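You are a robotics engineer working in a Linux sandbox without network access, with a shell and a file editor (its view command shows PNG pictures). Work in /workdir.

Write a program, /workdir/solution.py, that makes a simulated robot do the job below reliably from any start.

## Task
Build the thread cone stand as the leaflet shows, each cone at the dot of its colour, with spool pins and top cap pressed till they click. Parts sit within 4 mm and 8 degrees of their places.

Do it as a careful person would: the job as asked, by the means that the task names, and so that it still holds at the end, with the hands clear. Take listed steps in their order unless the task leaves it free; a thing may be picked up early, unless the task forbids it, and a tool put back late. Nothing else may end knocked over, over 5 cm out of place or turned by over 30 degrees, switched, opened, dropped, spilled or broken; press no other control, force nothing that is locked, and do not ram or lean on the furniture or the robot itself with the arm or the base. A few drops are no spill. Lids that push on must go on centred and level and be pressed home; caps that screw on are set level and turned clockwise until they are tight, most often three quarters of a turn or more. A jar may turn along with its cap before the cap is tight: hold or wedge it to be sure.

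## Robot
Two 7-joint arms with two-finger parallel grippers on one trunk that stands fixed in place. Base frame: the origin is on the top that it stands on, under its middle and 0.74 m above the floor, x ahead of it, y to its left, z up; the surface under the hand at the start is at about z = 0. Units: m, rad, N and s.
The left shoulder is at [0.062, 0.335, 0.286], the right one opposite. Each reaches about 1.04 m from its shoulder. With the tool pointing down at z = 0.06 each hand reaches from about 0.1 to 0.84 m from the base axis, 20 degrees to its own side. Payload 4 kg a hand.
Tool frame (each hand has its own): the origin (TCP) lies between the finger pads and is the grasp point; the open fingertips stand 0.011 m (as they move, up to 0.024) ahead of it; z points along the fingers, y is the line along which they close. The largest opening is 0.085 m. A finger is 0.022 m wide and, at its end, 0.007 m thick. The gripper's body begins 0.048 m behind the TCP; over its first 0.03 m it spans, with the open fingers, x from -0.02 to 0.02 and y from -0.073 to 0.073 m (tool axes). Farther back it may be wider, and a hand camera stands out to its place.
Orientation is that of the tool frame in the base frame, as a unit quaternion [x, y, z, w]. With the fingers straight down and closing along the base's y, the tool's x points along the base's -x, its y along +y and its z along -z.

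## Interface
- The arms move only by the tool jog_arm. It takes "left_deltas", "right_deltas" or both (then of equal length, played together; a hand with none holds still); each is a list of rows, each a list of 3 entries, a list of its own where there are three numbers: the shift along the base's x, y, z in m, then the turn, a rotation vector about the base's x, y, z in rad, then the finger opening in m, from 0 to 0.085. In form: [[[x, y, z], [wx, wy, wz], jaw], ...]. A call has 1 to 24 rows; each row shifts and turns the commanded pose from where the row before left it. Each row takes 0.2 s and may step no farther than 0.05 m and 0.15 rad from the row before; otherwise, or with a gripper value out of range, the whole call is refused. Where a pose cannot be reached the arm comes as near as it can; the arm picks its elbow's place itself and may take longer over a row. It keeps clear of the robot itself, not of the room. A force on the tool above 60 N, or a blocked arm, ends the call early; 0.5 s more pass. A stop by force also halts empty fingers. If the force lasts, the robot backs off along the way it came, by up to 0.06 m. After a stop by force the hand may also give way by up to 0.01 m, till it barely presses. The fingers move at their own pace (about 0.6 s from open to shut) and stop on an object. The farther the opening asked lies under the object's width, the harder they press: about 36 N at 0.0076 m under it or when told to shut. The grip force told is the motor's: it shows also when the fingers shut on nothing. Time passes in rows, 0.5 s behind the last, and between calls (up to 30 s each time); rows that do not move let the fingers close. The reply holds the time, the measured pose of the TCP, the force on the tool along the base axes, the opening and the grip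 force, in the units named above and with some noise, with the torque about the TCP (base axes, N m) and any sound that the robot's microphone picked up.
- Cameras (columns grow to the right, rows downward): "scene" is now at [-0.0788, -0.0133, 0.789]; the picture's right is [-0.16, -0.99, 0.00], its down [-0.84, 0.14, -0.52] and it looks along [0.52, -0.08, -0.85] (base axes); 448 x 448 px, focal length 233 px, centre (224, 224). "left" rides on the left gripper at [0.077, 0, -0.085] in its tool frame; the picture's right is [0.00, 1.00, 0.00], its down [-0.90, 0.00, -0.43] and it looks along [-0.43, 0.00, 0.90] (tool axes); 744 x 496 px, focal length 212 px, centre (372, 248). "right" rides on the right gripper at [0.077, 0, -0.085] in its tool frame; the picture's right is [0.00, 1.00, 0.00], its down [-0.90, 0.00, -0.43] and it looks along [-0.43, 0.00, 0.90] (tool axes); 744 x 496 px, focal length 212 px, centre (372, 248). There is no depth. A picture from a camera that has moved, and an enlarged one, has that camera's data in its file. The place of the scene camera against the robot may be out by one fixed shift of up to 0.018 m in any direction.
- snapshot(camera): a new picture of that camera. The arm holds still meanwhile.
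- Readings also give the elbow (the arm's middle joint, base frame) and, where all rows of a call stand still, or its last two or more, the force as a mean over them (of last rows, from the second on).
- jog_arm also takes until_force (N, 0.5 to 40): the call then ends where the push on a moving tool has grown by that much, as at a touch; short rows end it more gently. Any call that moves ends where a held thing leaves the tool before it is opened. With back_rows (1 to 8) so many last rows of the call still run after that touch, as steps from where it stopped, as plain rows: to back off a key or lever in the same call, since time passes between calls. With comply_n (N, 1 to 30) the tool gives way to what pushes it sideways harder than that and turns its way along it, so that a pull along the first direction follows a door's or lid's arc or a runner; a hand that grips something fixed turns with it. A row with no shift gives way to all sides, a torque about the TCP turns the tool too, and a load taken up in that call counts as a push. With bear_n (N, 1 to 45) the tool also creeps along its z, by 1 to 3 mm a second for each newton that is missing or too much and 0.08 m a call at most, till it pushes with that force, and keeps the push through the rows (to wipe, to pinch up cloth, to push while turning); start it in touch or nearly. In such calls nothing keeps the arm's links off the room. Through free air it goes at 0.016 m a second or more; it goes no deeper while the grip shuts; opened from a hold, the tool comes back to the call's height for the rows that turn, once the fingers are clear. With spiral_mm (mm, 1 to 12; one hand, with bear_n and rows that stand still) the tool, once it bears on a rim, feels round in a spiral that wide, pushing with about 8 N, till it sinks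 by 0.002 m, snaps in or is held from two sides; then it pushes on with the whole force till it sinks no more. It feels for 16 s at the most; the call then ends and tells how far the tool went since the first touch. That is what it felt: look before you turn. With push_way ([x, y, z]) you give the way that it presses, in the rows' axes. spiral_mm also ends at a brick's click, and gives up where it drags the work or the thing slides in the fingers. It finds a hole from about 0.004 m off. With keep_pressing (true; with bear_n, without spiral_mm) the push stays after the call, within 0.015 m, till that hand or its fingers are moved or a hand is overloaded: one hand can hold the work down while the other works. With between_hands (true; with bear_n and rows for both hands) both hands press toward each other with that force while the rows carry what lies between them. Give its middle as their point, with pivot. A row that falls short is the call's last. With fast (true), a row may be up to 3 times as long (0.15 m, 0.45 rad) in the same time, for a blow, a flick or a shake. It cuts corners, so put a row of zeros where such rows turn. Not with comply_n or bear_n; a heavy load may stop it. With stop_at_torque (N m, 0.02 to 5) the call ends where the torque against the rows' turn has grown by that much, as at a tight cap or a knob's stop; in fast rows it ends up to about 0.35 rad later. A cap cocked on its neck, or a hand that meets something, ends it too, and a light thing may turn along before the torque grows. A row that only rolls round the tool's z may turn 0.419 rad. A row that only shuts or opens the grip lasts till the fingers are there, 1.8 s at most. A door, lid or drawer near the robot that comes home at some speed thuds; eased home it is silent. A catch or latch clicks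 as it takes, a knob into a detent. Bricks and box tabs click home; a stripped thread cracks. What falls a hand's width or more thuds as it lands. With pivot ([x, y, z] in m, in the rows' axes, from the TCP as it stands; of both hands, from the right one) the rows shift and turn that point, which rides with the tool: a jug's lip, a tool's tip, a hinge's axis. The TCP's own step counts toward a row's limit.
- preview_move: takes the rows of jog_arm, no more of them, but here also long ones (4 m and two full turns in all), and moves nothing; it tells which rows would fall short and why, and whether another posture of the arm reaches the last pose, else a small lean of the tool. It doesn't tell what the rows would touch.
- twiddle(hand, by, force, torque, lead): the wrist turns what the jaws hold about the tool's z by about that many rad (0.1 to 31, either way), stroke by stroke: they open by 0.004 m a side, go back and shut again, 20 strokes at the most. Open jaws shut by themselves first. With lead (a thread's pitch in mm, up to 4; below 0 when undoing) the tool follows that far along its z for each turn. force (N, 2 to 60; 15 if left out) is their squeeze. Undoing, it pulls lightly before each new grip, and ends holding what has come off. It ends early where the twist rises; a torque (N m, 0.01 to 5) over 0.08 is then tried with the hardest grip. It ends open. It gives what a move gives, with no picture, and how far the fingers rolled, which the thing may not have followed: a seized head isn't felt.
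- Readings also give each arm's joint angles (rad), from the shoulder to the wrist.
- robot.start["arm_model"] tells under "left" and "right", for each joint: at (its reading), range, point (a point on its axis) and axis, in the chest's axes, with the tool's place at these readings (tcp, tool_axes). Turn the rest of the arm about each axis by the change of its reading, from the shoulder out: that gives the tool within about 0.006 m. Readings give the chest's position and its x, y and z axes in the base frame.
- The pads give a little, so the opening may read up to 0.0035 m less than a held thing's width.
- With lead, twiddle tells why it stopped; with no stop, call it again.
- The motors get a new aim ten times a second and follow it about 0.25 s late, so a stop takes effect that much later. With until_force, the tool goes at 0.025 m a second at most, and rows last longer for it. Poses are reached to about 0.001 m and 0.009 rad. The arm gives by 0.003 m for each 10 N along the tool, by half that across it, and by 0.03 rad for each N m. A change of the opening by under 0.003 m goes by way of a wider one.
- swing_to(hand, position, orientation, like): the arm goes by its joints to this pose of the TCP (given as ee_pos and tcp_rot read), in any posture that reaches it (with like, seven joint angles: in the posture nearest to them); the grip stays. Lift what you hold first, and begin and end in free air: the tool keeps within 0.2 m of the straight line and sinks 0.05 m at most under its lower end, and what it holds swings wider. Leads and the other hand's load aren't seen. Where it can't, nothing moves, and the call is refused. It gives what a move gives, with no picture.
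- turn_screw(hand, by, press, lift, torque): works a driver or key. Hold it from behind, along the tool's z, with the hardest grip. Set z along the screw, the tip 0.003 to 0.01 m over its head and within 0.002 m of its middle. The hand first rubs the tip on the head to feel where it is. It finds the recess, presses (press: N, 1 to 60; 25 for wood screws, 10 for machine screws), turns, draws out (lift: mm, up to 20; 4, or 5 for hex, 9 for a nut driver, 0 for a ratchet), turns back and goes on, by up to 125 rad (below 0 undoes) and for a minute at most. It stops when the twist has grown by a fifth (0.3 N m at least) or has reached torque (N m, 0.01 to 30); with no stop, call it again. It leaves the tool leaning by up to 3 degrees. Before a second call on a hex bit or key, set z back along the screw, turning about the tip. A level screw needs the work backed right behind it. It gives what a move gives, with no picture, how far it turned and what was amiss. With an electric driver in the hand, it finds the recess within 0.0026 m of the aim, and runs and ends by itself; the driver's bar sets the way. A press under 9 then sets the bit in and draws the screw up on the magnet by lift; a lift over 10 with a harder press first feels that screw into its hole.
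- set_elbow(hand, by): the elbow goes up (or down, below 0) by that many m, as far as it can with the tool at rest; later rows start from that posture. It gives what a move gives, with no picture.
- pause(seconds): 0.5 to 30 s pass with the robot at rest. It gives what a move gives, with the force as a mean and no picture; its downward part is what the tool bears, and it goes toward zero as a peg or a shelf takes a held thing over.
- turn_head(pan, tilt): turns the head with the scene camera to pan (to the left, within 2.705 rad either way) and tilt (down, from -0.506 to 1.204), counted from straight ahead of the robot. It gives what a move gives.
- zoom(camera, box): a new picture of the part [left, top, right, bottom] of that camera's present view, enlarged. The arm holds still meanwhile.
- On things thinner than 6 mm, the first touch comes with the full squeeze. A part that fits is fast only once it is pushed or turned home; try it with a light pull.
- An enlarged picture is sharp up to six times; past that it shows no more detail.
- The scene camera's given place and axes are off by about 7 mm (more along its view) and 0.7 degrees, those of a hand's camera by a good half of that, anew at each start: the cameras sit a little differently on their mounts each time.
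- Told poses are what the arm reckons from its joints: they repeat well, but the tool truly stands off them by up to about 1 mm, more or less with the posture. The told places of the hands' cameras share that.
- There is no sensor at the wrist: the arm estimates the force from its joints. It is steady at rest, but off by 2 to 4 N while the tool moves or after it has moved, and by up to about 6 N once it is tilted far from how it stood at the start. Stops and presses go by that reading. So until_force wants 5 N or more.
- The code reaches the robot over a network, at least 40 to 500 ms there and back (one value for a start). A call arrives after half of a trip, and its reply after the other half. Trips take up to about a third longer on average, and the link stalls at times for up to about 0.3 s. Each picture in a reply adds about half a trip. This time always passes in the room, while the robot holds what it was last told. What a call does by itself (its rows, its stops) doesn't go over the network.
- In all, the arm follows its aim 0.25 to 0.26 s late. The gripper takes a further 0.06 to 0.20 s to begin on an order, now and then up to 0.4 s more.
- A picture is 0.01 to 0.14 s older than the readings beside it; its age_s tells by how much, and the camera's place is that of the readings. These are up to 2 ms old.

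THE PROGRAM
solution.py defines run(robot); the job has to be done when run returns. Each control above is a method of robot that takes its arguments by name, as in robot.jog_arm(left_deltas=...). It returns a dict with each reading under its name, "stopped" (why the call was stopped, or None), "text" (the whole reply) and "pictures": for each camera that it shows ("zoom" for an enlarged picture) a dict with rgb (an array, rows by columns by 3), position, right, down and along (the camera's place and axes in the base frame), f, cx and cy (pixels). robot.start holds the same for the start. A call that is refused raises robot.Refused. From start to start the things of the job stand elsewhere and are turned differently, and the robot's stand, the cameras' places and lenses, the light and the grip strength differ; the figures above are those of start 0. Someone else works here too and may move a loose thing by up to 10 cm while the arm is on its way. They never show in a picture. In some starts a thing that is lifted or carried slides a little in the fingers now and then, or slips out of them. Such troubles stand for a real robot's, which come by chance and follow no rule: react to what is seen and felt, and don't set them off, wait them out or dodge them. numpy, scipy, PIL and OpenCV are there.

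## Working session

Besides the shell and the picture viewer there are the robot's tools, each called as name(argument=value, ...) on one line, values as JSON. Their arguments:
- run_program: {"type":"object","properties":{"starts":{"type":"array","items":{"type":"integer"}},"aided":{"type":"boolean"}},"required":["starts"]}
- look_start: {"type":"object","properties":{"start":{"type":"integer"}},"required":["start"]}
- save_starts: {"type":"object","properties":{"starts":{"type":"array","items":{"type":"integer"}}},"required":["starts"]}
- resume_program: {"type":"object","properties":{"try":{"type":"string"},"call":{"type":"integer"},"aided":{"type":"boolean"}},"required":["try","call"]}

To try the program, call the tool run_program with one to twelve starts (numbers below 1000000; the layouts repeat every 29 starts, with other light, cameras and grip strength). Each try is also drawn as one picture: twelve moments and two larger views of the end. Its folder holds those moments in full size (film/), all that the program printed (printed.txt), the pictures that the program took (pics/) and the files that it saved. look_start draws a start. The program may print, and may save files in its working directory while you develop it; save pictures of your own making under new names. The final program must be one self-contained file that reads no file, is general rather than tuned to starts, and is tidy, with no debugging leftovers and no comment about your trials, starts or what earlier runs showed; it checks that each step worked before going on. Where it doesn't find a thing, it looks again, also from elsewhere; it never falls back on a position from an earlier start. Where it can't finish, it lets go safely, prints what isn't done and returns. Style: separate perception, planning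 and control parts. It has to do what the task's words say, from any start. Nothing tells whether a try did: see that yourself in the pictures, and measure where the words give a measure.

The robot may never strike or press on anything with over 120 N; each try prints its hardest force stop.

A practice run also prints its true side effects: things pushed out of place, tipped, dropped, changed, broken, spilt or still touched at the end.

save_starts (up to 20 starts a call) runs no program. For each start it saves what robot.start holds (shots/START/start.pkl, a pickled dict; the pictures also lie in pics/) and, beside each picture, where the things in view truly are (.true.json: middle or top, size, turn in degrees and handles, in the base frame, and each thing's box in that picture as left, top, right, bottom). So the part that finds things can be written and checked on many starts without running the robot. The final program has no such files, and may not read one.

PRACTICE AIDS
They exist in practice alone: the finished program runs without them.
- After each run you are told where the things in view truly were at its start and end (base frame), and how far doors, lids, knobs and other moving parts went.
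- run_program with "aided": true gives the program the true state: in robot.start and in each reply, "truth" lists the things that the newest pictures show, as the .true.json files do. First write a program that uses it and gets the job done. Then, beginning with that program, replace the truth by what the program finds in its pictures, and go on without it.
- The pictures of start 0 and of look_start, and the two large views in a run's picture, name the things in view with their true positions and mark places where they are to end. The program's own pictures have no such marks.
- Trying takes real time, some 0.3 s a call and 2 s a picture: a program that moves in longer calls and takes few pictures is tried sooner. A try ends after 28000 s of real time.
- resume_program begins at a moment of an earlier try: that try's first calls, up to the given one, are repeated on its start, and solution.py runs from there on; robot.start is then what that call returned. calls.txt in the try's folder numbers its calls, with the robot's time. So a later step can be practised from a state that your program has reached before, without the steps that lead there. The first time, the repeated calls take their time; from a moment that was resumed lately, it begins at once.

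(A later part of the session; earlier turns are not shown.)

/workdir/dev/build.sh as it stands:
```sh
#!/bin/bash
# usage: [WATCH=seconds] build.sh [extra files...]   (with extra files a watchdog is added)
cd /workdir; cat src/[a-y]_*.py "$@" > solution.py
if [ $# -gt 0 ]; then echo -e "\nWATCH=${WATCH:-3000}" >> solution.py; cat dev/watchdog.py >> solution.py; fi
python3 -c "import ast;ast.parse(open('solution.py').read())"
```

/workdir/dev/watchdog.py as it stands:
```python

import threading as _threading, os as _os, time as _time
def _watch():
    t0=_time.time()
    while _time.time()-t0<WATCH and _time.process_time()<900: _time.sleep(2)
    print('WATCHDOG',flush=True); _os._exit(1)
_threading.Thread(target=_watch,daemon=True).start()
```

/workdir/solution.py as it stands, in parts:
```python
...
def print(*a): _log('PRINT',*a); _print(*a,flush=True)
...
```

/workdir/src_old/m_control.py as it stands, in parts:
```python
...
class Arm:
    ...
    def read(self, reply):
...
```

```bash
cd /workdir; sed -n 1,290p src/p_job.py
```

```text
# ======================================================================================
# The job
# ======================================================================================

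class SeatTrouble(Trouble):
    """A part and its seat did not meet as planned."""


class Builder:
    """Surveys the table and carries out the leaflet's steps, checking each."""

    def __init__(self, robot):
        self.robot = robot
        self.arms = [Arm(robot, side) for side in ("left", "right")]
        self.eyes = Eyes(robot, {arm.side: arm for arm in self.arms})
        self.bench, self.steps, self.unclicked = None, [], []

    # ---- moving about

    def travel(self, arm, goals, then=None):
        """Moves to the first of the goals that has a clear route and returns its number. then gives,
        for a goal's number, a pose that must be in reach from there."""
        for other in self.arms:
            if other is not arm:
                self.park(other)
        if arm.reversed and all(np.linalg.norm(goal.p - arm.pose.p) > 0.2 for goal in goals):
            self.park(arm)
        return self.move(arm, goals, then)

    def move(self, arm, goals, then=None):
        planner = Planner(self.bench)
        for retry in (False, True):
            for number, goal in enumerate(goals):
                for path in itertools.islice(planner.routes(arm, goal, arm.load), 3):
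                    if arm.can_follow(stack([path, then(number)]) if then else path):
                        arm.follow(path)
                        return number
            if goals and not retry:
                arm.raise_elbow()
        raise Trouble(f"the {arm.side} arm finds no way")

    def park(self, arm):
        if not arm.resting:
            self.move(arm, list(parked(arm)))
            if arm.reversed:
                arm.unwind()
            arm.resting = True

    def look_at(self, arm, points, distance, near=None, unlike=(), without=None):
        planner = Planner(self.bench, without)
        self.travel(arm, planner.viewpoints(arm, points, distance, near or arm.aim, unlike))

    def by_nearness(self, point, arms):
        return sorted(arms, key=lambda arm: np.linalg.norm(point - arm.chain.shoulder) + 0.15 * arm.reluctance)

    @property
    def sighted_arms(self):
        """The arms whose cameras have been measured."""
        return [arm for arm in self.arms if arm.side in self.eyes.mounts]

    # ---- finding things

    def survey(self):
        """Finds the board, the plate and the parts, and measures the cameras on the way."""
        for arm in self.arms:
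            arm.raise_elbow()
            arm.go(raised(arm), 0.04)
        views, plate, colours, board = self.find_stand()
        self.bench = bench = Bench(upright(board.p * [1, 1, 0], board.yaw), plate)
        self.steps = leaflet_steps(colours)
        for arm in self.arms:
            arm.wall_gap = bench.wall_gap
        plates, close = [], []
        for arm in self.by_nearness(plate.p, self.arms)[::-1]:
            try:
                found, wide = self.calibrate(arm)
                plates, close = plates + [found], close + wide
            except Trouble as trouble:
                print(f"Trouble: {trouble}.")
        if not plates:
            raise Trouble("neither hand camera makes out the plate")
        bench.put_plate(upright(np.mean([found.p for found in plates], axis=0), plates[-1].yaw))
        bench.measure_board(bench.plate @ plate.inverse() @ bench.board, close)
        self.eyes.mounts["scene"] = views[0].told.inverse() @ bench.board @ board.inverse() @ views[0].told
        for view in views:
            view.pose = view.told @ self.eyes.mounts["scene"]
        for view in close + views[1:]:
            bench.update(view, LOOSE_PARTS if view in close[::2] else ())
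        self.search(lambda: not bench.unseen(), seen=views[1:] + close, limit=8)

    def find_stand(self):
        """Scene views, with the plate, its dots' colours and the board as the scene camera has them."""
        for pan, tilt in ((0, 1.05), (0.3, 0.95), (-0.3, 0.95)):
            self.robot.turn_head(pan=pan, tilt=tilt)
            views = self.scene_views()
            for plate, colours in filter(None, map(find_plate, views[1:])):
                board = find_board(views[0], plate)
                if board:
                    spread = [0.002, 0.002, 0.004, 0.005, 0.005, 0.005]
                    return views, plate, colours, fit_shape(BOARD, board, views, spread, screens=[(PLATE, plate)]).pose
        raise Trouble("the base plate on its board is not to be seen")

    def scene_views(self):
        """The scene camera's whole view, then enlarged parts that cover the table."""
        return [self.eyes.take("scene")] + [self.eyes.take("scene", rectangle(0.25, 0.27, 0.03, (x, y)))
                                            for y in (0, -0.33, 0.33) for x in (0.5, 0.2, 0.85)]

    def calibrate(self, arm):
        """Measures a hand camera's place on its mount; returns the plate's pose and some wide views."""
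        poses, zooms, wide = [], [], []
        for _ in range(6):
            self.look_at(arm, self.bench.plate.to_world(PLATE.corners[4:8]), 0.3, unlike=poses)
            poses.append(arm.pose)
            zooms.append(self.eyes.take(arm.side, around(PLATE, self.bench.plate, 0.035)))
            wide.append(self.eyes.take(arm.side))
            if len(zooms) >= 3:
                found = find_plate(zooms[0]) or find_plate(zooms[-1])
                result = calibrate(zooms, found[0] if found else self.bench.plate)
                if result:
                    self.eyes.mounts[arm.side] = result[0]
                    for view in wide:
                        view.pose = view.told @ result[0]
                    return result[1], wide
        raise Trouble(f"the {arm.side} camera cannot make out the plate")

    def search(self, found, seen=(), limit=16):
        """Looks over the table from the hands until found: first where something went missing and at
        what the views in seen hide."""
        bench = self.bench
        local = level_grid(np.arange(-0.52, 0.55, 0.04), np.arange(-0.42, 0.35, 0.04)) + 0.02 * Z
        spots = bench.board.to_world(local)
        spots[:, 2] = bench.ground.under(spots) + 0.008
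        spots = spots[bench.on_table(spots) & (LEAFLET.distance(local) > 0.01)]
        spots = spots[(POST.distance(spots) > 0.02) & (COLUMNS.distance(spots) > 0.02)]
        rank = np.linalg.norm(spots - (bench.board.p if bench.lost_at is None else bench.lost_at), axis=1)
        rank += np.any([view.shows(spots, bench.bodies()) & (view.scale(spots) > 450) for view in seen], axis=0)
        spots = spots[np.argsort(rank)]
        for _ in range(limit):
            if found() or not len(spots):
                break
            view = self.view_of(circle(0.04, 0, 8) + spots[0], 0.27)
            if view:
                bench.update(view)
                spots = spots[1:][~(view.shows(spots[1:], bench.bodies(), 20) & (view.scale(spots[1:]) > 550))]
            else:
                spots = spots[np.linalg.norm(spots - spots[0], axis=1) > 0.07]
        return found()

    def view_of(self, points, distance, unlike=()):
        """A wide view of the points from whichever hand gets there, or None."""
        for arm in self.by_nearness(points.mean(axis=0), self.sighted_arms):
            goals = Planner(self.bench).viewpoints(arm, points, distance, arm.aim, unlike)
            if goals:
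                with contextlib.suppress(Trouble):
                    self.travel(arm, goals)
                    return self.eyes.take(arm.side)
        return None

    # ---- taking a part

    def choose(self, kind, seat):
        """A part of the kind and the ways to take it: to the seat, or else to the resting places that
        come with them."""
        if not self.search(lambda: self.bench.free(kind)):
            raise Trouble(f"no {kind.name} is to be found")
        things = sorted(self.bench.free(kind), key=lambda t: np.linalg.norm(t.middle - (seat or self.bench.plate).p)
                        - 0.3 * (t.rating > SURE) - t.inspected)
        for direct, limit in ((True, 6), (False, 16), (True, 16), (False, 28)) if seat else ((False, 16),):
            for thing in things:
                planner = Planner(self.bench, thing)
                if not direct and thing.staged > 2:
                    continue
                lies = thing.pose.tilt > 0.8
                for goals in [seat @ kind.symmetries] if direct else self.resting_places(planner, kind, lies):
                    ways = planner.transfers(thing, goals, self.sighted_arms, limit, anyhow=not direct)
                    if ways:
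                        return thing, ways, None if direct else goals
        return things[0], [], None

    def resting_places(self, planner, kind, may_lie):
        """Sets of poses at which a part may be set down: standing, or else on its side."""
        spots = planner.free_spots(kind, [arm for arm in self.sighted_arms if not arm.hemmed_in] or self.arms)
        standing = [spot @ kind.symmetries for spot in spots]
        turns = attitudes(kind)[np.abs(attitudes(kind)[:, 2, 2]) < 0.5]
        turns = np.r_[turns, turns @ rot(np.pi * Z)]
        lying = [resting(kind.shape, turns, spot.p, self.bench.ground) for spot in spots if may_lie and len(turns)]
        return [stack(goals) for goals in (standing, lying) if goals]

    def fetch(self, kind, seat):
        """Picks up a part in a grip that suits the seat, and returns the arm that has it. With no seat,
        only puts the part aside."""
        for _ in range(12):
            if self.bench.lost_at is not None:
                self.search(lambda: not self.bench.unseen(), limit=4)
                self.bench.lost_at = None
            thing, ways, stage = self.choose(kind, seat)
            arm = ways[0].arm if ways else self.by_nearness(thing.middle, self.sighted_arms)[0]
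            ways = [way for way in ways if way.arm is arm]
            try:
                if not thing.inspected:
                    self.inspect(arm, thing, hovering(ways[0].grasp) if ways else arm.aim)
                elif not ways:
                    self.shove(thing)
                elif self.take(thing, ways):
                    if stage:
                        self.set_down(arm, stage, thing.staged + 1)
                    if not (stage and seat):
                        return arm
            except Trouble:
                thing.setbacks.update({(arm, way.hold.pitch): 3 for way in ways})
                raise
        raise Trouble(f"the {kind.name} was not picked up")

    def make_room(self, steps):
        """Puts aside the parts of these steps that the growing stand would hem in."""
        for number, step in enumerate(steps):
            later = self.bench.after(steps[:number])
            seats = later.seat(step) @ step.kind.symmetries
            for thing in later.free(step.kind):
                near = thing.state == "loose" and later.stand_gap(thing.middle) < STAND_ROOM
                if near and not Planner(later, thing).transfers(thing, seats, self.sighted_arms, 5):
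                    self.insist(lambda: self.fetch(step.kind, None), 2, needed=False)

    def inspect(self, arm, thing, near):
        """Measures a loose thing from close by, and forgets it if it is not there."""
        shape, tried = thing.kind.shape, []
        while len(tried) < 3 and thing in self.bench.things and not thing.inspected:
            self.look_at(arm, thing.pose.to_world(shape.corners), 0.22 + 0.3 * shape.radius, near, tried, thing)
            tried.append(arm.pose)
            self.bench.update(self.eyes.take(arm.side), [thing.kind])
            if thing in self.bench.things:
                self.bench.inspect(self.eyes.take(arm.side, around(*thing.body, 0.025)), thing)
        if thing in self.bench.things and not thing.inspected:
            self.bench.forget(thing, ghost=True)

    def take(self, thing, ways):
        """Grips the thing in the first way that works out; returns False if it has to be looked at anew."""
        arm, kind = ways[0].arm, thing.kind
        arm.opening = ways[0].hold.opening
        way = ways[self.travel(arm, [hovering(way.grasp) for way in ways], lambda i: ways[i].grasp)]
        if arm.opening != way.hold.opening:
            arm.grip(way.hold.opening)
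        if not self.still_clear(arm, thing, way.grasp):
            return False
        view = self.eyes.take(arm.side, around(*thing.body, 0.012))
        fit = refit(view, thing, self.bench.bodies(thing))
        if fit.support < 0.3 or np.linalg.norm(fit.pose.to_world(kind.shape.middle) - thing.middle) > 0.006:
            thing.state, thing.inspected = "loose", False
            return False
        grasp = fit.pose @ thing.pose.inverse() @ way.grasp
        arm.go(hovering(grasp).shifted(0.3 * (grasp.p - hovering(grasp).p)))
        for force in (7, 9):
            touched = arm.feel(grasp, force) and gap(arm.pose, grasp) > 0.003
            if not touched:
                break
        tool = arm.pose
        if not touched:
            arm.grip(0)
        if touched or not 0.78 * way.hold.width < arm.width < way.hold.width + 0.007:
            arm.grip(way.hold.opening)
            arm.go(hovering(grasp))
            thing.setbacks[arm, way.hold.pitch] += 1
            thing.state, thing.inspected = "loose", False
            if kind.slim and sum(thing.setbacks.values()) > 1:
                self.bench.forget(thing, ghost=True)
            return False
        self.bench.forget(thing)
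        held = way.hold.pose.inverse().shifted((tool.inverse() @ grasp).p * [1, 0, 1])
        arm.load = Load(kind, held, held, arm.width)
        arm.go(arm.aim.shifted(0.5 * (hovering(arm.aim).p - arm.aim.p)), 0.01)
        return True

    def shove(self, thing):
        """Pushes a part out of a place where the fingers cannot get round it."""
        ways = Planner(self.bench, thing).shoves(thing, self.sighted_arms) if thing.staged < 2 else []
        if not ways:
            self.bench.forget(thing)
            raise Trouble(f"the {thing.kind.name} cannot be taken where it is")
        arm = ways[0].arm
        ways = [way for way in ways if way.arm is arm]
        arm.grip(0)
        way = ways[self.travel(arm, [hovering(way.tool) for way in ways], lambda i: ways[i].tool)]
        if self.still_clear(arm, thing, way.tool) and not arm.feel(way.tool, 8):
            arm.feel(way.tool.shifted(way.shift), 10)
            thing.pose = thing.pose.shifted((arm.pose.p - way.tool.p - SHOVE_RUN_UP * unit(way.shift)) * [1, 1, 0])
            thing.staged += 1
            arm.go(arm.aim.shifted(-0.003 * unit(way.shift)))
        thing.inspected = False
        arm.go(arm.aim.at_height(hovering(way.tool).p[2]))
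```

```bash
cd /workdir; sed -n 290,560p src/p_job.py
```

```text
    def still_clear(self, arm, thing, grasp):
        """Looks round from above a grasp; returns whether nothing has been moved into the hand's way."""
        bench = self.bench
        bench.update(self.eyes.take(arm.side))
        if thing not in bench.things or bench.lost_at is not None and np.linalg.norm(bench.lost_at - grasp.p) < 0.22:
            return False
        return np.isfinite(Planner(bench, thing).crowding(grasp.flat(), hand_points(millimetres(arm.opening)))[0])

    def touch_down(self, arm, tool, beyond, forces):
        """Lowers the tool till it touches, which it should at this pose; a touch that comes early is
        tried again with the next force."""
        for force in forces:
            if arm.pose.p[2] > tool.p[2] + 0.004:
                arm.feel(tool.shifted(-beyond * Z), force, GENTLE_STEP)

    def set_down(self, arm, goals, staged):
        """Leaves the load at one of the goal poses, to be taken again."""
        load = arm.load
        places = Planner(self.bench).placings(arm, load, goals)
        tools = [place @ load.held.inverse() for place in places]
        number = self.travel(arm, [tool.shifted(0.04 * Z) for tool in tools], lambda i: tools[i])
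        self.measure_load(arm)
        tool = places[number] @ load.held.inverse()
        arm.go(tool.shifted(0.02 * Z))
        self.touch_down(arm, tool, 0.005, (5, 9))
        arm.release()
        self.bench.things.append(Thing(load.kind, places[number], scale=1000, staged=staged))
        arm.go(hovering(arm.aim))

    # ---- putting a part in

    def measure_load(self, arm, view=None):
        """Fits the load's pose in the fingers; returns whether it was made out."""
        view = view or self.eyes.take(arm.side, around(arm.load.kind.shape, arm.pose @ arm.load.held, 0.02))
        fit = fit_held(view, arm.load, arm.pose)
        made_out = fit.support > 0.3 or arm.load.kind.slim
        if made_out:
            arm.load.held = arm.pose.inverse() @ fit.pose
        return made_out

    def sight_in(self, arm, step):
        """Brings the load near its seat and measures both; returns the pose that the load must take."""
        load = arm.load
        for attempt in range(4):
            planner = Planner(self.bench)
            ways = [(goal, peek) for goal in planner.placings(arm, load, self.bench.seat(step) @ step.kind.symmetries)
                    for peek in planner.peeks(arm, load, goal, step)[attempt:attempt + 2]]
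            goal = ways[self.travel(arm, [peek for _, peek in ways], lambda i: ways[i][0] @ load.held.inverse())][0]
            mouth, before = goal.p + step.entry * Z, load.held
            view = self.eyes.take(arm.side, np.r_[around(load.kind.shape, arm.pose @ load.held, 0.012),
                                                  circle(0.02, 0, 8) + mouth])
            if not self.measure_load(arm, view) or gap(before, load.held) > 0.008:
                continue
            shape, pose = self.bench.target(step)
            screens = [thing.body for thing in self.bench.things if thing.pose is not pose]
            screens.append((load.kind.shape, arm.pose @ load.held))
            fit = fit_shape(shape, pose, [view], [0.002, 0.002, 0, 0.003, 0.003, 0.006], pivot=mouth, screens=screens)
            if fit.support > 0.3:
                return goal.shifted(((fit.pose @ pose.inverse()).to_world(mouth) - mouth) * [1, 1, 0])
        raise SeatTrouble(f"the seat of the {step.kind.name} was not made out")

    def gauge(self, arm, step):
        """Touches down beside the seat's mouth, to feel how far a slim part has slid in the fingers."""
        load, beside = arm.load, self.bench.seat(step) @ Pose([0.005, 0.005, step.entry])
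        places = Planner(self.bench).placings(arm, load, beside @ step.kind.symmetries)
        tools = [place @ load.held.inverse() for place in places]
        tool = tools[self.travel(arm, [tool.shifted(0.03 * Z) for tool in tools], lambda i: tools[i])]
        self.touch_down(arm, tool, 0.014, (6, 8))
        load.taken = load.held = arm.pose.inverse() @ (arm.pose @ load.held).at_height(beside.p[2])
        arm.go(arm.aim.shifted(0.025 * Z))

    def slide_in(self, arm, step, goal):
        """Lowers the load onto its seat, trying round the mouth if it stands on the rim; returns whether
        it went in."""
        load = arm.load
        for offset in around_mouth(arm.aim):
            tool = goal.shifted(offset) @ load.held.inverse()
            above, below = tool.shifted((step.entry + 0.02) * Z), tool.shifted(-0.005 * Z)
            arm.go(above)
            if not arm.feel(below, 6, GENTLE_STEP if step.entry < 0.03 else 0.004) and load.kind.slim:
                arm.feel(below.shifted(-0.025 * Z), 6, GENTLE_STEP)
            height = arm.pose.p[2] - tool.p[2]
            if height > (SEATED if step.clicks else 0.0025) and abs(height - step.entry) > 0.0015:
                arm.feel(below, 10, GENTLE_STEP)
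            if arm.pose.p[2] - tool.p[2] > SEATED and not load.kind.slim:
                self.measure_load(arm)
            if (arm.pose @ load.held).p[2] < goal.p[2] + SEATED or step.clicks and arm.clicked:
                return True
            arm.go(arm.aim.at_height(above.p[2]))
        return False

    def press_home(self, arm, force):
        """Presses down from a touch, and eases off again."""
        if not arm.feel(arm.aim.shifted(-0.015 * Z), force, 0.0015):
            arm.jog(stack([arm.aim.at_height(arm.pose.p[2])]))

    def press_with_fingertips(self, arm, thing, force):
        """Presses on a part's top with the shut hand, where the grip was too weak to make it click."""
        arm.grip(0)
        tools = Planner(self.bench, thing).pokes(arm, thing.pose.to_world(thing.kind.shape.height * Z))
        tool = tools[self.travel(arm, [tool.shifted(0.03 * Z) for tool in tools], lambda i: tools[i])]
        if arm.feel(tool.shifted(-0.008 * Z), 8):
            self.press_home(arm, force)
        arm.go(arm.aim.shifted(0.02 * Z))
        arm.grip(thing.kind.width + GRASP_PLAY)

    def put_in(self, step):
        """Fetches the step's part, unless a hand has it already, and leaves it on its seat."""
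        arm = next((arm for arm in self.arms if arm.load), None) or self.fetch(step.kind, self.bench.seat(step))
        if step.kind.slim:
            self.gauge(arm, step)
        goal = self.sight_in(arm, step)
        arm.clicked = False
        if not self.slide_in(arm, step, goal):
            raise SeatTrouble(f"the {step.kind.name} did not go in")
        if step.clicks and not arm.clicked:
            self.press_home(arm, 24)
        self.bench.note_seated(step, goal)
        arm.release()
        arm.go(hovering(arm.aim))

    def confirm(self, arm, step):
        """Checks that a released part is on its seat, from elsewhere too if need be."""
        thing, tried = self.bench.seated[step], []
        shape, goal = thing.body
        for attempt in range(3):
            if attempt:
                self.look_at(arm, goal.to_world(shape.corners), 0.22, unlike=tried, without=thing)
            tried.append(arm.pose)
            view, screens = self.eyes.take(arm.side, around(shape, goal, 0.012)), self.bench.bodies(thing)
            fit = fit_shape(shape, goal, [view], [0.0015, 0.0015, 0.0015, 0.008, 0.008, 0], screens=screens)
            if fit.support > 0.3:
                thing.pose = Pose(fit.pose.p, goal.R).at_height(goal.p[2])
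                return
        self.bench.note_unseated(step)
        raise SeatTrouble(f"the {step.kind.name} is not on its seat")

    def install(self, step):
        if step not in self.bench.seated:
            self.put_in(step)
        thing = self.bench.seated[step]
        arm = min(self.sighted_arms, key=lambda arm: np.linalg.norm(arm.pose.p - thing.middle))
        self.confirm(arm, step)
        for force in (30, 40, 40):
            if step.clicks and not arm.clicked:
                self.press_with_fingertips(arm, thing, force)
                self.confirm(arm, step)
        if step.clicks and not arm.clicked:
            self.unclicked.append(step)

    # ---- the whole job

    def recover(self):
        """Finds out after a trouble whether the hands still hold their loads, and sets down one that
        has failed twice, to take it anew."""
        for arm in self.arms:
            if arm.load:
                load, arm.load = arm.load, None
                arm.grip(0)
                if arm.width > 0.4 * load.width:
                    arm.load = load
                    load.setbacks += 1
                    if load.setbacks > 1 + load.kind.slim:
                        self.unload(arm)
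                else:
                    self.bench.lost_at = arm.pose.p * [1, 1, 0]
                    arm.grip(load.width + GRASP_PLAY)

    def check_plate(self):
        """Looks whether the plate, with what is built on it, has been moved."""
        bench = self.bench
        arm = min(self.sighted_arms, key=lambda arm: (arm.load is None, arm.reluctance))
        with contextlib.suppress(Trouble):
            self.look_at(arm, bench.plate.to_world(PLATE.corners[4:8]), 0.33)
        view = self.eyes.take(arm.side, around(PLATE, bench.plate, 0.1))
        found = find_plate(view)
        fits = [fit_shape(PLATE, start, [view], [0.004, 0.004, 0, 0, 0, 0.03], screens=bench.bodies()[3:])
                for start in [bench.plate] + ([found[0]] if found else [])]
        fit = max(fits, key=lambda fit: fit.support)
        if fit.support > 0.4 and gap(fit.pose, bench.plate) > 0.002:
            bench.put_plate(fit.pose)

    def unload(self, arm):
        """Sets the load down wherever the arm can."""
        for goals in self.resting_places(Planner(self.bench), arm.load.kind, True):
            with contextlib.suppress(Trouble):
                return self.set_down(arm, goals, 1)

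    def let_go(self, arm):
        """Lowers the load onto whatever is right below it, and leaves it there."""
        arm.feel(arm.aim.at_height(0), 6)
        arm.release()
        arm.go(hovering(arm.aim))

    def insist(self, action, attempts, needed=True):
        """Tries an action until it goes through."""
        for attempts_left in reversed(range(attempts)):
            try:
                return action()
            except (Trouble, self.robot.Refused) as trouble:
                self.recover()
                if needed and not attempts_left:
                    raise
                print(f"Trouble: {trouble}.")
                if isinstance(trouble, SeatTrouble):
                    self.check_plate()

    def review(self):
        """Looks the finished stand over from two sides, and takes off the list what is out of place."""
        outer = {step: thing for step, thing in self.bench.seated.items() if step.kind in (*CONES.values(), BAR, CAP)}
        points, doubtful, poses = np.array([thing.middle for thing in outer.values()]), set(outer), []
        arm = self.by_nearness(self.bench.plate.p, self.sighted_arms)[0]
        for _ in range(3):
            with contextlib.suppress(Trouble):
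                self.look_at(arm, points, 0.3, unlike=poses)
            poses.append(arm.pose)
            view = self.eyes.take(arm.side, np.r_[points + 0.06 * Z, points - 0.06 * Z])
            doubtful = {step for step in doubtful
                        if refit(view, outer[step], self.bench.bodies(outer[step])).support <= 0.3}
            if not doubtful:
                break
        for step in doubtful:
            self.bench.note_unseated(step)

    def build(self):
        self.survey()
        first_cone = next(number for number, step in enumerate(self.steps) if step.kind in CONES.values())
        for number, step in enumerate(self.steps):
            if number == first_cone:
                self.make_room(self.steps[number:])
            self.insist(lambda: self.install(step), 7)
        self.review()

    def finish(self):
        """Sets down what the hands hold, takes them clear and tells what is not done."""
        for arm in self.arms if self.bench else []:
            if arm.load:
                self.unload(arm)
            with contextlib.suppress(Trouble):
                if arm.load:
                    self.let_go(arm)
                self.park(arm)
        undone = [step.kind.name for step in self.steps if step not in self.bench.seated]
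        undone += [step.kind.name + " (no click heard)" for step in self.unclicked] + ["all parts"] * (not self.steps)
        print("Not in place: " + ", ".join(undone) + "." if undone else "The stand is built.")


def run(robot):
    builder = Builder(robot)
    try:
        builder.build()
    except (Trouble, robot.Refused) as trouble:
        print(f"Stopped: {trouble}.")
    finally:
        builder.finish()
```

```bash
cd /workdir; cat src/h_chain.py src/i_plan.py
```

```text
# ======================================================================================
# Planning
# ======================================================================================

class Chain:
    """An arm's kinematics, for many postures at once."""

    def __init__(self, model, chest):
        self.rest = np.array(model["at"])
        self.limits = np.array(model["range"])
        self.points = chest.to_world(model["point"])
        self.axes = unit(np.array(model["axis"]) @ chest.R.T)
        self.tool = chest @ Pose(model["tcp"], Rotation.from_matrix(np.array(model["tool_axes"]).T).as_matrix())
        self.shoulder = self.points[1]
        self.wrist_length = np.linalg.norm(self.points[5] - self.tool.p)

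    def forward(self, q):
        """For rows of joint angles: the tool's poses, and the joints' points and axes."""
        R, p = np.tile(np.eye(3), (len(q), 1, 1)), np.zeros((len(q), 3))
        points, axes = [], []
        for point, axis, angle in zip(self.points, self.axes, (q - self.rest).T):
            points.append(p + R @ point)
            axes.append(R @ axis)
            R = R @ rot(np.outer(angle, axis))
            p = points[-1] - R @ point
        return Pose(p, R) @ self.tool, np.stack(points, 1), np.stack(axes, 1)

    def links(self, joints):
        """The column, upper arm and forearm at a posture, in the base frame."""
        shoulder, elbow, wrist = self.forward(joints[None])[1][0, [1, 3, 5]]
        return Shape([rod(shoulder * [1, 1, 0], shoulder, 0.052), rod(shoulder, elbow, 0.075), rod(elbow, wrist, 0.06)])

    def track(self, joints, tools):
        """The postures that the arm takes along a path: it moves its joints as little as it can."""
        q, postures = joints[None].copy(), []
        for i in range(len(tools.p)):
            for _ in range(2):
                error, gain, _ = self._linearised(q, tools[i:i + 1])
                q = q + (np.linalg.pinv(gain[0].T, 1e-3) @ error[0]).clip(-0.4, 0.4)
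            postures.append(q[0])
        return np.array(postures)

    def _linearised(self, q, tools):
        """The tool's errors at the postures, what each joint does to them, and the joints' points."""
        now, points, axes = self.forward(q)
        error = np.c_[tools.p - now.p, 0.3 * rotvec_of(tools.R @ now.R.swapaxes(1, 2))]
        return error, np.concatenate([np.cross(axes, now.p[:, None] - points), 0.3 * axes], axis=2), points

    def wrist_offset(self, tools):
        return tools.p - self.wrist_length * tools.axis - self.shoulder

    def solve(self, tools):
        """Elbow-up joint angles for the tool's poses, whether they are reached, and the joints' points.

        The last joint comes back within half a turn of 0 and is not held against its limit.
        """
        wrist = self.wrist_offset(tools)
        span = np.linalg.norm(wrist, axis=1)
        upper, fore = np.linalg.norm(self.points[[3, 5]] - self.points[[1, 3]], axis=1)
        bend = np.arccos(np.clip((span ** 2 - upper ** 2 - fore ** 2) / (2 * upper * fore), -1, 0.98))
        q = np.zeros((len(span), 7))
        q[:, 0] = np.arctan2(wrist[:, 1], wrist[:, 0]) * self.axes[0, 2]
        q[:, 1] = np.arccos(wrist[:, 2] / span) - np.arctan2(fore * np.sin(bend), upper + fore * np.cos(bend))
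        q[:, 3] = bend
        _, _, axes = self.forward(q)
        forearm = axes[:, 4] * np.sign(self.axes[4] @ (self.points[5] - self.points[3]))
        q[:, 5] = np.arccos(np.clip((forearm * tools.axis).sum(axis=1), -1, 1))
        q[:, 4] = signed_angle(axes[:, 5], np.cross(forearm, tools.axis), axes[:, 4])
        now, _, axes = self.forward(q)
        q[:, 6] = signed_angle(now.R[:, :, 0], tools.R[:, :, 0], axes[:, 6])
        free = [0, 1, 3, 4, 5, 6]
        for _ in range(4):
            error, gain, points = self._linearised(q, tools)
            gain = gain[:, free]
            step = np.linalg.solve(gain @ gain.swapaxes(1, 2) + 1e-5 * np.eye(6), gain @ error[..., None])
            q[:, free] += step[..., 0].clip(-0.3, 0.3)
        q[:, 6] = wrap(q[:, 6])
        inside = (q[:, :6] > self.limits[:6, 0] + 0.04) & (q[:, :6] < self.limits[:6, 1] - 0.04)
        reached = (np.abs(error).max(axis=1) < 0.002) & inside.all(axis=1)
        return q, reached & (q[:, 3] > 0.3) & (q[:, 5] > 0.15) & (np.abs(q[:, 4]) < 2.0), points


def signed_angle(a, b, about):
    """Row by row, the angle from a to b about the given axes."""
    return np.arctan2((np.cross(a, b) * about).sum(axis=1), (a * b).sum(axis=1))


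def strain(q):
    """What postures cost for being near an upright, stretched or folded arm, a straight wrist or a limit."""
    excess = np.c_[(0.25 - q[:, 1]).clip(0, 0.25), 0.75 - q[:, 3], 3 * (q[:, 3] - 2.35), 0.6 * (np.abs(q[:, 4]) - 1.0),
                   1.5 * (0.55 - q[:, 5]), 2 * (q[:, 5] - 1.8), np.abs(q[:, 6]) - 2.3].clip(0)
    return np.where(np.abs(q[:, 6]) < 2.85, 8 * (excess ** 2).sum(axis=1), np.inf)


def straight(a, b, step=0.04, windings=0):
    """The poses after a up to b, a row apart: the tool's z swings the short way, and it rolls about that."""
    swing = rot_between(a.axis, b.axis)
    roll = Pose(R=(swing @ a.R).T @ b.R).yaw + 2 * np.pi * windings
    count = int(np.ceil(max(np.linalg.norm(b.p - a.p) / step, np.hypot(roll, angle_of(swing)) / 0.14, 0.01)))
    t = np.arange(1, count + 1)[:, None] / count
    return Pose(a.p + t * (b.p - a.p), rot(t * rotvec_of(swing)) @ a.R @ rot(t * roll * Z))


OPEN = 0.085
HOVER = 0.06
GRASP_PLAY, TIGHT_PLAY, RELEASE_PLAY = 0.02, 0.009, 0.012
ELBOW_ROOM = 0.085
STAND_ROOM = 0.15
SEATED = 0.005
GENTLE_STEP = 0.001

# A way to hold a part: the tool's pose in the part's frame, the part's width there, and the
# opening with which the fingers come down.
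Hold = namedtuple("Hold", "cost pitch pose width opening")

# A way to move a part: the arm takes it at the tool pose grasp.
Transfer = namedtuple("Transfer", "cost arm grasp hold")

# A way to push a part: the shut fingers come down behind it at the pose tool and move on by shift.
Shove = namedtuple("Shove", "cost arm tool shift")
SHOVE_RUN_UP, SHOVE_LENGTH = 0.008, 0.085


@dataclass
class Load:
    """A part in the fingers: its pose in the tool's frame when they took it and now, and the width that they read."""
    kind: Kind
    taken: Pose
    held: Pose
    width: float
    setbacks: int = 0

    @property
    def points(self):
        return self.held.to_world(self.kind.shape.surface)


def millimetres(length):
    return round(min(length, OPEN) * 1000)


@functools.lru_cache(maxsize=None)
def holds(kind, anyhow):
    """The ways to hold a part, cheapest first; with anyhow also those that only do to put it aside."""
    tip = fingertip_reach(kind.width)
    zone = np.outer(np.arange(*kind.zone, 0.0005), Z)
    enough = min(0.017, 0.8 * np.ptp(kind.zone))
    found = []
    for pitch in np.radians([0] + [side * a for a in (12, 24, 35, 45, 55, 70, 90, 115, 135) for side in (1, -1)]):
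        turn = rot(-Y * pitch) @ DOWN
        for depth, aside in itertools.product((0.012, 0.007, 0.0033, 0.001, -0.002, -0.0045, -0.0065),
                                              (0, -0.006, 0.006) if abs(pitch) > 0.3 else (0,)):
            pose = Pose(kind.grip * Z + turn @ [aside, 0, depth - tip], turn)
            x, _, z = pose.to_local(zone).T
            covered = 0.0005 * ((np.abs(x) < 0.0105) & (z < tip - 0.0005) & (z > tip - 0.036)).sum()
            if covered >= 0.004:
                cost = 3 * min(pitch ** 2, 1.5 * abs(pitch)) + 3 * (1 - min(covered / enough, 1)) ** 2
                cost += 40 * abs(aside) + 10 * (0.012 - depth) + 0.1 * (pitch < 0)
                found.append(Hold(cost, pitch, pose, kind.width, kind.width + GRASP_PLAY))
    found += [Hold(hold.cost + 2 + 15 * abs(x), hold.pitch, hold.pose.shifted(x * X), width, width + GRASP_PLAY)
              for hold in found if abs(hold.pitch) < 0.5 for x, width in kind.spare_grips if anyhow]
    found += [hold._replace(cost=hold.cost + 1.2, opening=hold.width + TIGHT_PLAY) for hold in found]
    return sorted(found, key=lambda hold: hold.cost)


def hovering(tools):
    """The poses from which the tool comes down: above it, in the plane between the fingers, and beside a
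    column more from behind."""
    closing, beside_column = tools.R[..., 1], column_gap(tools.p)[..., None] < 0.04
    return tools.shifted(HOVER * unit(unit(Z - closing * closing[..., 2:]) - beside_column * tools.axis))


def leaning(arm, point, angles):
    """Tool orientations all round the compass that lean by the angles from the arm's shoulder toward the point."""
    leans = rot(np.outer(angles, unit(np.cross(point - arm.chain.shoulder, Z))))
    return (leans[:, None] @ rot(np.outer(compass(12), Z)) @ DOWN).reshape(-1, 3, 3)


def around_mouth(tool):
    """Level offsets at which to try a mouth: first across the closing line, which the camera measures worst."""
    across = unit(np.cross(tool.R[:, 1], Z))
    pattern = [(0, 0), (2, 0), (-2, 0), (4, 0), (-4, 0), (1, 1.7), (-1, -1.7), (-1, 1.7), (1, -1.7)]
    return 0.0009 * np.array(pattern) @ [across, np.cross(Z, across)]


def parked(arm):
    """Tool poses high above the work and out of the other arm's way, the farthest aside first."""
    bearings = np.sign(arm.chain.shoulder[1] * arm.chain.axes[0, 2]) * np.array([0.6, 0.1, -0.2])
    return arm.chain.forward(np.array([[bearing, 0.3, 0, 0.75, 0, 0.85, 0] for bearing in bearings]))[0]


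def raised(arm):
    """The tool's first pose, above all that may stand on the table and with the last joint well in range."""
    last_axis = arm.chain.forward(arm.joints[None])[2][0, 6]
    return Pose([min(arm.aim.p[0], 0.45), arm.aim.p[1], 0.43], rot(-last_axis * np.sign(arm.joints[6])) @ arm.aim.R)


class Planner:
    """Chooses poses and paths in the room as the bench has it, leaving out the thing to be taken."""

    def __init__(self, bench, without=None):
        self.bench = bench
        self.bodies = bench.bodies(without)
        self.trunk = [(POST, Pose()), (COLUMNS, Pose())]
        self.wall = [(WALL, bench.board)]

    def near(self):
        return [(Relief(self.bodies + self.trunk + self.wall, margin), margin, price)
                for margin, price in ((0.0025, np.inf), (0.007, 2.0), (0.016, 0.7))]

    def sky(self):
        return Relief(self.bodies, 0.022, TALLEST)

    def wide(self):
        return Relief(self.bodies + self.trunk[:1], 0.065)

    def bare(self):
        return Relief(self.bodies + self.trunk + self.wall, 0.0)

    def crowding(self, tools, points):
        """What tool poses cost for bringing the points (tool frame) near other things."""
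        world = tools.to_world(points)
        cost = np.where(column_gap(world).min(axis=-1) < 0.002, np.inf, 0)
        world[..., 2] -= 0.004 * (points[:, 2] < -0.025)
        return cost + sum(np.where(relief.lack(world) > room - 0.0012, price, 0) for relief, room, price in self.near)

    def reached(self, arm, tools):
        """The arm's postures at the tool poses, and which of them it can take with its links clear."""
        q, reached, joints = arm.chain.solve(tools)
        shares = np.linspace(0, 1, 6)[:, None]
        links = [joints[:, None, a] + shares * (joints[:, None, b] - joints[:, None, a]) for a, b in ((1, 3), (3, 5))]
        reached &= self.bench.wall_gap(joints[:, 3:]).min(axis=1) > ELBOW_ROOM
        reached &= (np.abs(q[:, 6]) < 2.2) | (not arm.hemmed_in)
        return q, reached & (self.wide.lack(np.concatenate(links, axis=1)) < 0)

    def effort(self, arm, tools, points=None):
        """What tool poses cost the arm; with points (tool frame) it must also be able to lift these clear."""
        lifted = tools if points is None else tools.shifted(np.outer(self.sky.lack(tools.to_world(points)) + 0.01, Z))
        q, reached = self.reached(arm, stack([tools, lifted]))
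        cost = np.where(reached, strain(q), np.inf).reshape(2, -1).max(axis=0)
        to_other_arm = np.linalg.norm((tools.p - arm.chain.shoulder * [1, -1, 1])[:, :2], axis=1)
        return cost + 0.06 * np.abs(q[:len(cost), 6] - arm.joints[6]) + 30 * (0.2 - to_other_arm).clip(0)

    def transfers(self, thing, goals, arms, limit, anyhow=False):
        """The ways to take the thing to one of the goal poses that cost less than limit, cheapest first."""
        sources = thing.pose @ thing.kind.symmetries
        found, efforts = [], {}
        for hold in holds(thing.kind, anyhow):
            if hold.cost > limit:
                break
            grasps, places = sources @ hold.pose, goals @ hold.pose
            alike = hold.pitch, hold.pose.p[0].round(1)
            if alike not in efforts:
                bulk = np.r_[hand_points(millimetres(hold.opening)), hold.pose.to_local(thing.kind.shape.corners)]
                biases = [arm.reluctance + thing.setbacks[arm, hold.pitch] for arm in arms]
                efforts[alike] = [(arm, self.effort(arm, grasps, bulk) + bias, self.effort(arm, places, bulk))
                                  for arm, bias in zip(arms, biases)]
            able = [entry for entry in efforts[alike] if hold.cost + entry[1].min() + entry[2].min() < limit]
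            if not able:
                continue
            taking, leaving = (hand_points(millimetres(hold.width), millimetres(opening))
                               for opening in (hold.opening, hold.width + RELEASE_PLAY))
            take = hold.cost + self.crowding(grasps, taking) + 0.5 * (np.pi - grasps.tilt) + 6 * grasps.R[:, 2, 1] ** 2
            leave = self.crowding(places, leaving) if take.min() < limit else np.inf
            for arm, there, back in able:
                cost = take + there + (leave + back).min()
                found += [Transfer(cost[i], arm, grasps[i], hold) for i in np.flatnonzero(cost < limit)]
            if found:
                limit = min(limit, min(way.cost for way in found) + 2.5)
        return varied(sorted(found, key=lambda way: way.cost))

    def shoves(self, thing, arms):
        """The ways to push a lying part along its length without running it into others, cheapest first."""
        shape, pose = thing.body
        length, corners = pose.R[:, 0 if thing.kind is BAR else 2], pose.to_world(shape.corners)
        others = [other.body for other in self.bench.things if other is not thing] + [(LEAFLET, self.bench.board)]
        aside, veer, turn = np.array(list(itertools.product(np.arange(-2, 3) * 0.004, (0, -0.08, 0.08), compass(4)))).T
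        shares, found = np.linspace(0, 1, 7), []
        for ahead in np.outer((1, -1), unit(length * [1, 1, 0])) if abs(length[2]) < 0.3 else ():
            swept = pose.shifted(np.outer(shares, SHOVE_LENGTH * ahead))
            if any(overlap((shape, place), other) > 0 for place in swept for other in others):
                continue
            behind = thing.middle + ahead * (((corners - thing.middle) @ ahead).min() - 0.011 - SHOVE_RUN_UP)
            across = np.cross(Z, ahead)
            tools = upright(behind + np.outer(aside, across), np.arctan2(ahead[1], ahead[0]) + turn) @ Pose(R=DOWN)
            tools = tools.at_height(corners[:, 2].min() + 0.003 + fingertip_reach(0))
            shifts = SHOVE_LENGTH * (ahead + np.outer(veer, across))
            cost = np.max([self.crowding(tools.shifted(share * shifts), hand_points(0)) for share in shares], axis=0)
            cost += 100 * np.maximum(np.abs(aside), np.abs(aside + SHOVE_LENGTH * veer)) + 3 * np.abs(np.sin(turn))
            for arm in arms:
                total = cost + arm.reluctance + self.effort(arm, tools, hand_points(0))
                found += [Shove(total[i], arm, tools[i], shifts[i]) for i in cheapest(total, 4)]
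        return sorted(found, key=lambda way: way.cost)

    def placings(self, arm, load, goals):
        """Those of the goal poses at which the arm can leave its load, best first; at worst the fingers
        graze something on the last millimetres."""
        tools = goals @ load.held.inverse()
        hand = hand_points(millimetres(load.width), millimetres(load.width + RELEASE_PLAY))
        grazing = np.where(self.bare.lack(tools.to_world(hand)) < 0.002, 10, np.inf)
        cost = self.effort(arm, tools, np.r_[hand, load.points]) + np.minimum(self.crowding(tools, hand), grazing)
        return [goals[i] for i in cheapest(cost, 4)]

    def pokes(self, arm, point):
        """Tool poses at which the shut fingertips rest on the point, the most upright first."""
        turns = leaning(arm, point, (0, 0.15, -0.15, 0.3, -0.3))
        tools = Pose(point - fingertip_reach(0) * turns[:, :, 2], turns)
        cost = self.effort(arm, tools, hand_points(0)) + self.crowding(tools, hand_points(0))
        return [tools[i] for i in cheapest(cost + 30 * (np.pi - tools.tilt), 6)]

    def peeks(self, arm, load, goal, step):
        """Tool poses near the goal from which the camera sees both the load and where it goes in."""
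        offsets = np.r_[circle(0.016, 0.022, 8), circle(0.034, 0.026, 8), circle(0.06, 0.03, 8)] + step.entry * Z
        parts = goal.shifted(offsets)
        tools = parts @ load.held.inverse()
        target = self.bench.target(step)
        mouth = np.concatenate([circle(r, step.entry + 0.001, 8) + goal.p for r in (0.005, 0.012)])
        others = [t.body for t in self.bench.seated.values() if t.pose is not target[1]]
        cost = self.effort(arm, tools) + 25 * np.linalg.norm(offsets[:, :2], axis=1)
        cost += self.crowding(tools, np.r_[hand_points(millimetres(load.width)), load.points])
        for i in np.flatnonzero(np.isfinite(cost)):
            screens = others + [(load.kind.shape, parts[i]), (finger_shape(millimetres(load.width)), tools[i])]
            cost[i] += 5 * (1 - in_sight(mouth, (tools[i] @ CAMERA).p, screens).mean())
        return [tools[i] for i in cheapest(cost, 5)]

    def viewpoints(self, arm, points, distance, near, unlike=()):
        """Tool poses from which the camera sees the points, best first: close to the pose near, and
        turned and moved away from those in unlike."""
        middle = points.mean(axis=0)
        turns = leaning(arm, middle, (0, 0.4, 0.8, -0.4))
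        ways = unit(np.concatenate([[Z], circle(0.35, 1, 6), circle(0.8, 1, 8)]))
        eyes = middle + np.concatenate([ways * distance * more for more in (1, 1.25)])
        hidden = np.array([1 - in_sight(points, eye, self.bodies + self.trunk).mean() for eye in eyes])
        cost = 6 * hidden + 2 * (1 - unit(eyes - middle)[:, 2]) + 6 * np.linalg.norm(eyes - middle, axis=1)
        tools = Pose(eyes[:, None] - turns @ CAMERA.p, turns).flat()
        local = (tools @ CAMERA).inverse().to_world(points)
        across, down = (local[..., :2] / np.maximum(local[..., 2:], 1e-3)).transpose(2, 0, 1)
        cost = np.repeat(cost, len(turns)) + 6 * ((np.abs(across) > 1.2) | (down < -0.95) | (down > 0.08)).mean(axis=1)
        cost += 0.3 * angle_of(tools.R @ near.R.T) + np.linalg.norm(tools.p - near.p, axis=1)
        for other in unlike:
            cost += 2 * (1.7 - angle_of(tools.R @ other.R.T)).clip(0)
            cost += 12 * (0.14 - np.linalg.norm(tools.p - other.p, axis=1)).clip(0)
        best = cheapest(cost, 500)
        tools, hand = tools[best], hand_points(millimetres(arm.width))
        cost = cost[best] + self.effort(arm, tools) + 2 * self.crowding(tools, hand)
        cost[self.sky.lack(tools.to_world(hand)) > 0] = np.inf
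        return [tools[i] for i in cheapest(cost, 6)]

    def free_spots(self, kind, arms):
        """A few level, free places for a part that the arms reach with ease, as its standing poses."""
        bench, ground = self.bench, self.bench.ground
        grid = level_grid(np.arange(0.15, 0.7, 0.02), np.arange(-0.45, 0.45, 0.02))
        grid[:, 2] = ground.under(grid)
        spots = upright(grid[:, None], bench.plate.yaw + np.array([0, np.pi / 2])).flat()
        outline_points = kind.shape.surface[::3, None] * [1, 1, 0] + circle(0.012, 0, 4)
        pads = spots.to_world(np.r_[outline_points.reshape(-1, 3), circle(0.03, 0, 24)])
        spans = np.array([np.linalg.norm((spots.p - arm.chain.shoulder)[:, :2], axis=1) for arm in arms])
        aside = bench.stand_gap(spots.p)
        cost = 20 * (np.abs(spans - 0.47) - 0.1).clip(0).sum(axis=0) + aside + 60 * (STAND_ROOM - aside).clip(0)
        relief, margin, _ = self.near[-1]
        inner, outer = spots.to_world(circle(0.055, 0)), spots.to_world(circle(0.08, 0))
        for points, price in ((pads, np.inf), (inner, 2.0), (outer, 0.7)):
            cost += np.where(relief.lack(points + 0.008 * Z) > margin, price, 0)
        cost[(np.ptp(ground.under(pads), axis=1) > 0.001) | (spots.p[:, 2] > MAT_TOP + 0.001)] = np.inf
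        chosen = []
        for i in cheapest(cost, 400):
            if len(chosen) < 3 and all(np.linalg.norm(spots.p[i] - other.p) > 0.12 for other in chosen):
                chosen.append(spots[i])
        return chosen

    def routes(self, arm, goal, load=None):
        """Paths from the arm's pose to the goal that are in reach and clear, the simplest first."""
        start = arm.aim
        points = hand_points(millimetres(arm.width), millimetres(arm.opening if load is None else load.width))
        points = points if load is None else np.r_[points, load.points]
        short = straight(start, goal, 0.005)
        if len(short.p) < 13 and (self.crowding(short, points) < 2).all() and self._feasible(arm, short):
            yield straight(start, goal)
        inner = [self._drawn_in(arm, pose) for pose in (start, goal)]
        for a, b in ((start, goal), inner, (inner[0], Pose(inner[0].p, goal.R)), (Pose(inner[1].p, start.R), inner[1])):
            for windings in (0, 1, -1):
                path = stack([start, straight(start, a, 0.03), straight(a, b, 0.03, windings), straight(b, goal, 0.03)])
                heights = path.p[:, 2] + maximum_filter1d(self.sky.lack(path.to_world(points)).clip(0), 3)
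                heights = np.minimum(np.maximum.accumulate(heights), np.maximum.accumulate(heights[::-1])[::-1])
                path = stack([path.at_height(heights), goal])
                if self._feasible(arm, path) and self._keeps_off(path.to_world(points)):
                    yield path

    def _keeps_off(self, points):
        """Whether the points along a path stay off the wall and the trunk; from close by they may draw away."""
        gaps = np.minimum(POST.distance(points), column_gap(points)).min(axis=1)
        return gaps.min() > min(0.004, gaps[0] - 0.0005) and self.bench.wall_gap(points).min() > 0.03

    def _feasible(self, arm, path):
        """Whether the arm can follow the path; it may begin at a pose that would not be chosen."""
        q, reached = self.reached(arm, path)
        roll = np.unwrap(np.r_[arm.joints[6], q[:, 6]])
        in_range = abs(roll[-1]) < np.pi and np.abs(roll).max() < max(3.0, abs(roll[1]) + 0.2)
        return in_range and reached[min(reached.argmax(), len(q) // 3):].all()

    @staticmethod
    def _drawn_in(arm, tool):
        """The pose shifted so that the wrist is at an easy distance, toward the arm's own side of the post."""
        wrist = arm.chain.wrist_offset(tool) * [1, 1, 0]
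        side = np.sign(arm.chain.shoulder[1])
        bearing = side * np.clip(side * np.arctan2(wrist[1], wrist[0]), -0.8, -0.45 if arm.hemmed_in else np.pi)
        span = np.clip(np.linalg.norm(wrist), 0.38, 0.5)
        return tool.shifted(span * np.array([np.cos(bearing), np.sin(bearing), 0]) - wrist)


def cheapest(cost, count):
    order = np.argsort(cost)[:count]
    return order[np.isfinite(cost[order])]


def varied(transfers, count=10):
    """The first transfers that differ clearly from each other."""
    kept = []
    for way in transfers:
        alike = any(way.arm is old.arm and angle_of(way.grasp.R @ old.grasp.R.T) <= 0.35 for old in kept)
        if len(kept) < count and not alike:
            kept.append(way)
    return kept
```

```bash
cd /workdir; ./dev/build.sh; python3 - <<'E'
import ast,re,collections
s=open('solution.py').read()
t=ast.parse(s)
names=set()
for n in ast.walk(t):
    if isinstance(n,(ast.FunctionDef,ast.ClassDef)): names.add(n.name)
    if isinstance(n,ast.Assign):
        for x in n.targets:
            for y in ast.walk(x):
                if isinstance(y,ast.Name): names.add(y.id)
                if isinstance(y,ast.Attribute): names.add(y.attr)
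    if isinstance(n,(ast.Import,ast.ImportFrom)):
        for a in n.names: names.add((a.asname or a.name))
for n in sorted(names):
    if len(re.findall(r'\b'+re.escape(n)+r'\b',s))<2: print('unused',n)
E
cat dev/kall.sh; (cd dev; timeout 400 ./kall.sh 3 12 2>&1 | tail -30)
```

```text
unused __getitem__
unused __iter__
unused __matmul__
#!/bin/bash
cd /workdir/dev; mkdir -p k; printf '%s\n' "$@" | OMP_NUM_THREADS=1 OPENBLAS_NUM_THREADS=1 xargs -P2 -I{} sh -c 'timeout 280 python3 ksim.py {} > k/{}.txt 2>&1'
for s in "$@"; do grep -v "is built" k/$s.txt | uniq | tail -6 | cut -c1-420; done
3 t 687 calls 320 elb 4 wall 0.161 arms 0.178 cpu 64 pinL0 pinL0 pinL0 pinL0 holL35 holR12 holR12 holR0 conL12 conL0 conL0 conL12 masL0 joiR0 masR0 barR0 capR35 ['hit left [0.33 0.03 0.01] spool pin', 'hit left [0.33 0.03 0.02] lower mast', 'hit right [0.33 0.03 0.11] upper mast', 'hit right [0.33 0.03 0.13] upper mast']
12 t 724 calls 340 elb 2 wall 0.164 arms 0.233 cpu 73 pinR0 pinR0 pinR12 pinR24 holR0 holR12 holR0 holL45 stage holR12 barR0t stage conR35 conR45 conR0 conR12 masR0 joiR0 masR12 barR0 capR12 ['hit right [ 0.57 -0.02  0.01] spool pin', 'hit right [ 0.57 -0.02  0.02] lower mast', 'hit right [ 0.57 -0.02  0.11] upper mast']
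```

```bash
cd /workdir; rm -rf src_026; cp -r src src_026; cp solution.py solution_026.py; tail -12 solution.py
```

```text
        undone += [step.kind.name + " (no click heard)" for step in self.unclicked] + ["all parts"] * (not self.steps)
        print("Not in place: " + ", ".join(undone) + "." if undone else "The stand is built.")


def run(robot):
    builder = Builder(robot)
    try:
        builder.build()
    except (Trouble, robot.Refused) as trouble:
        print(f"Stopped: {trouble}.")
    finally:
        builder.finish()
```

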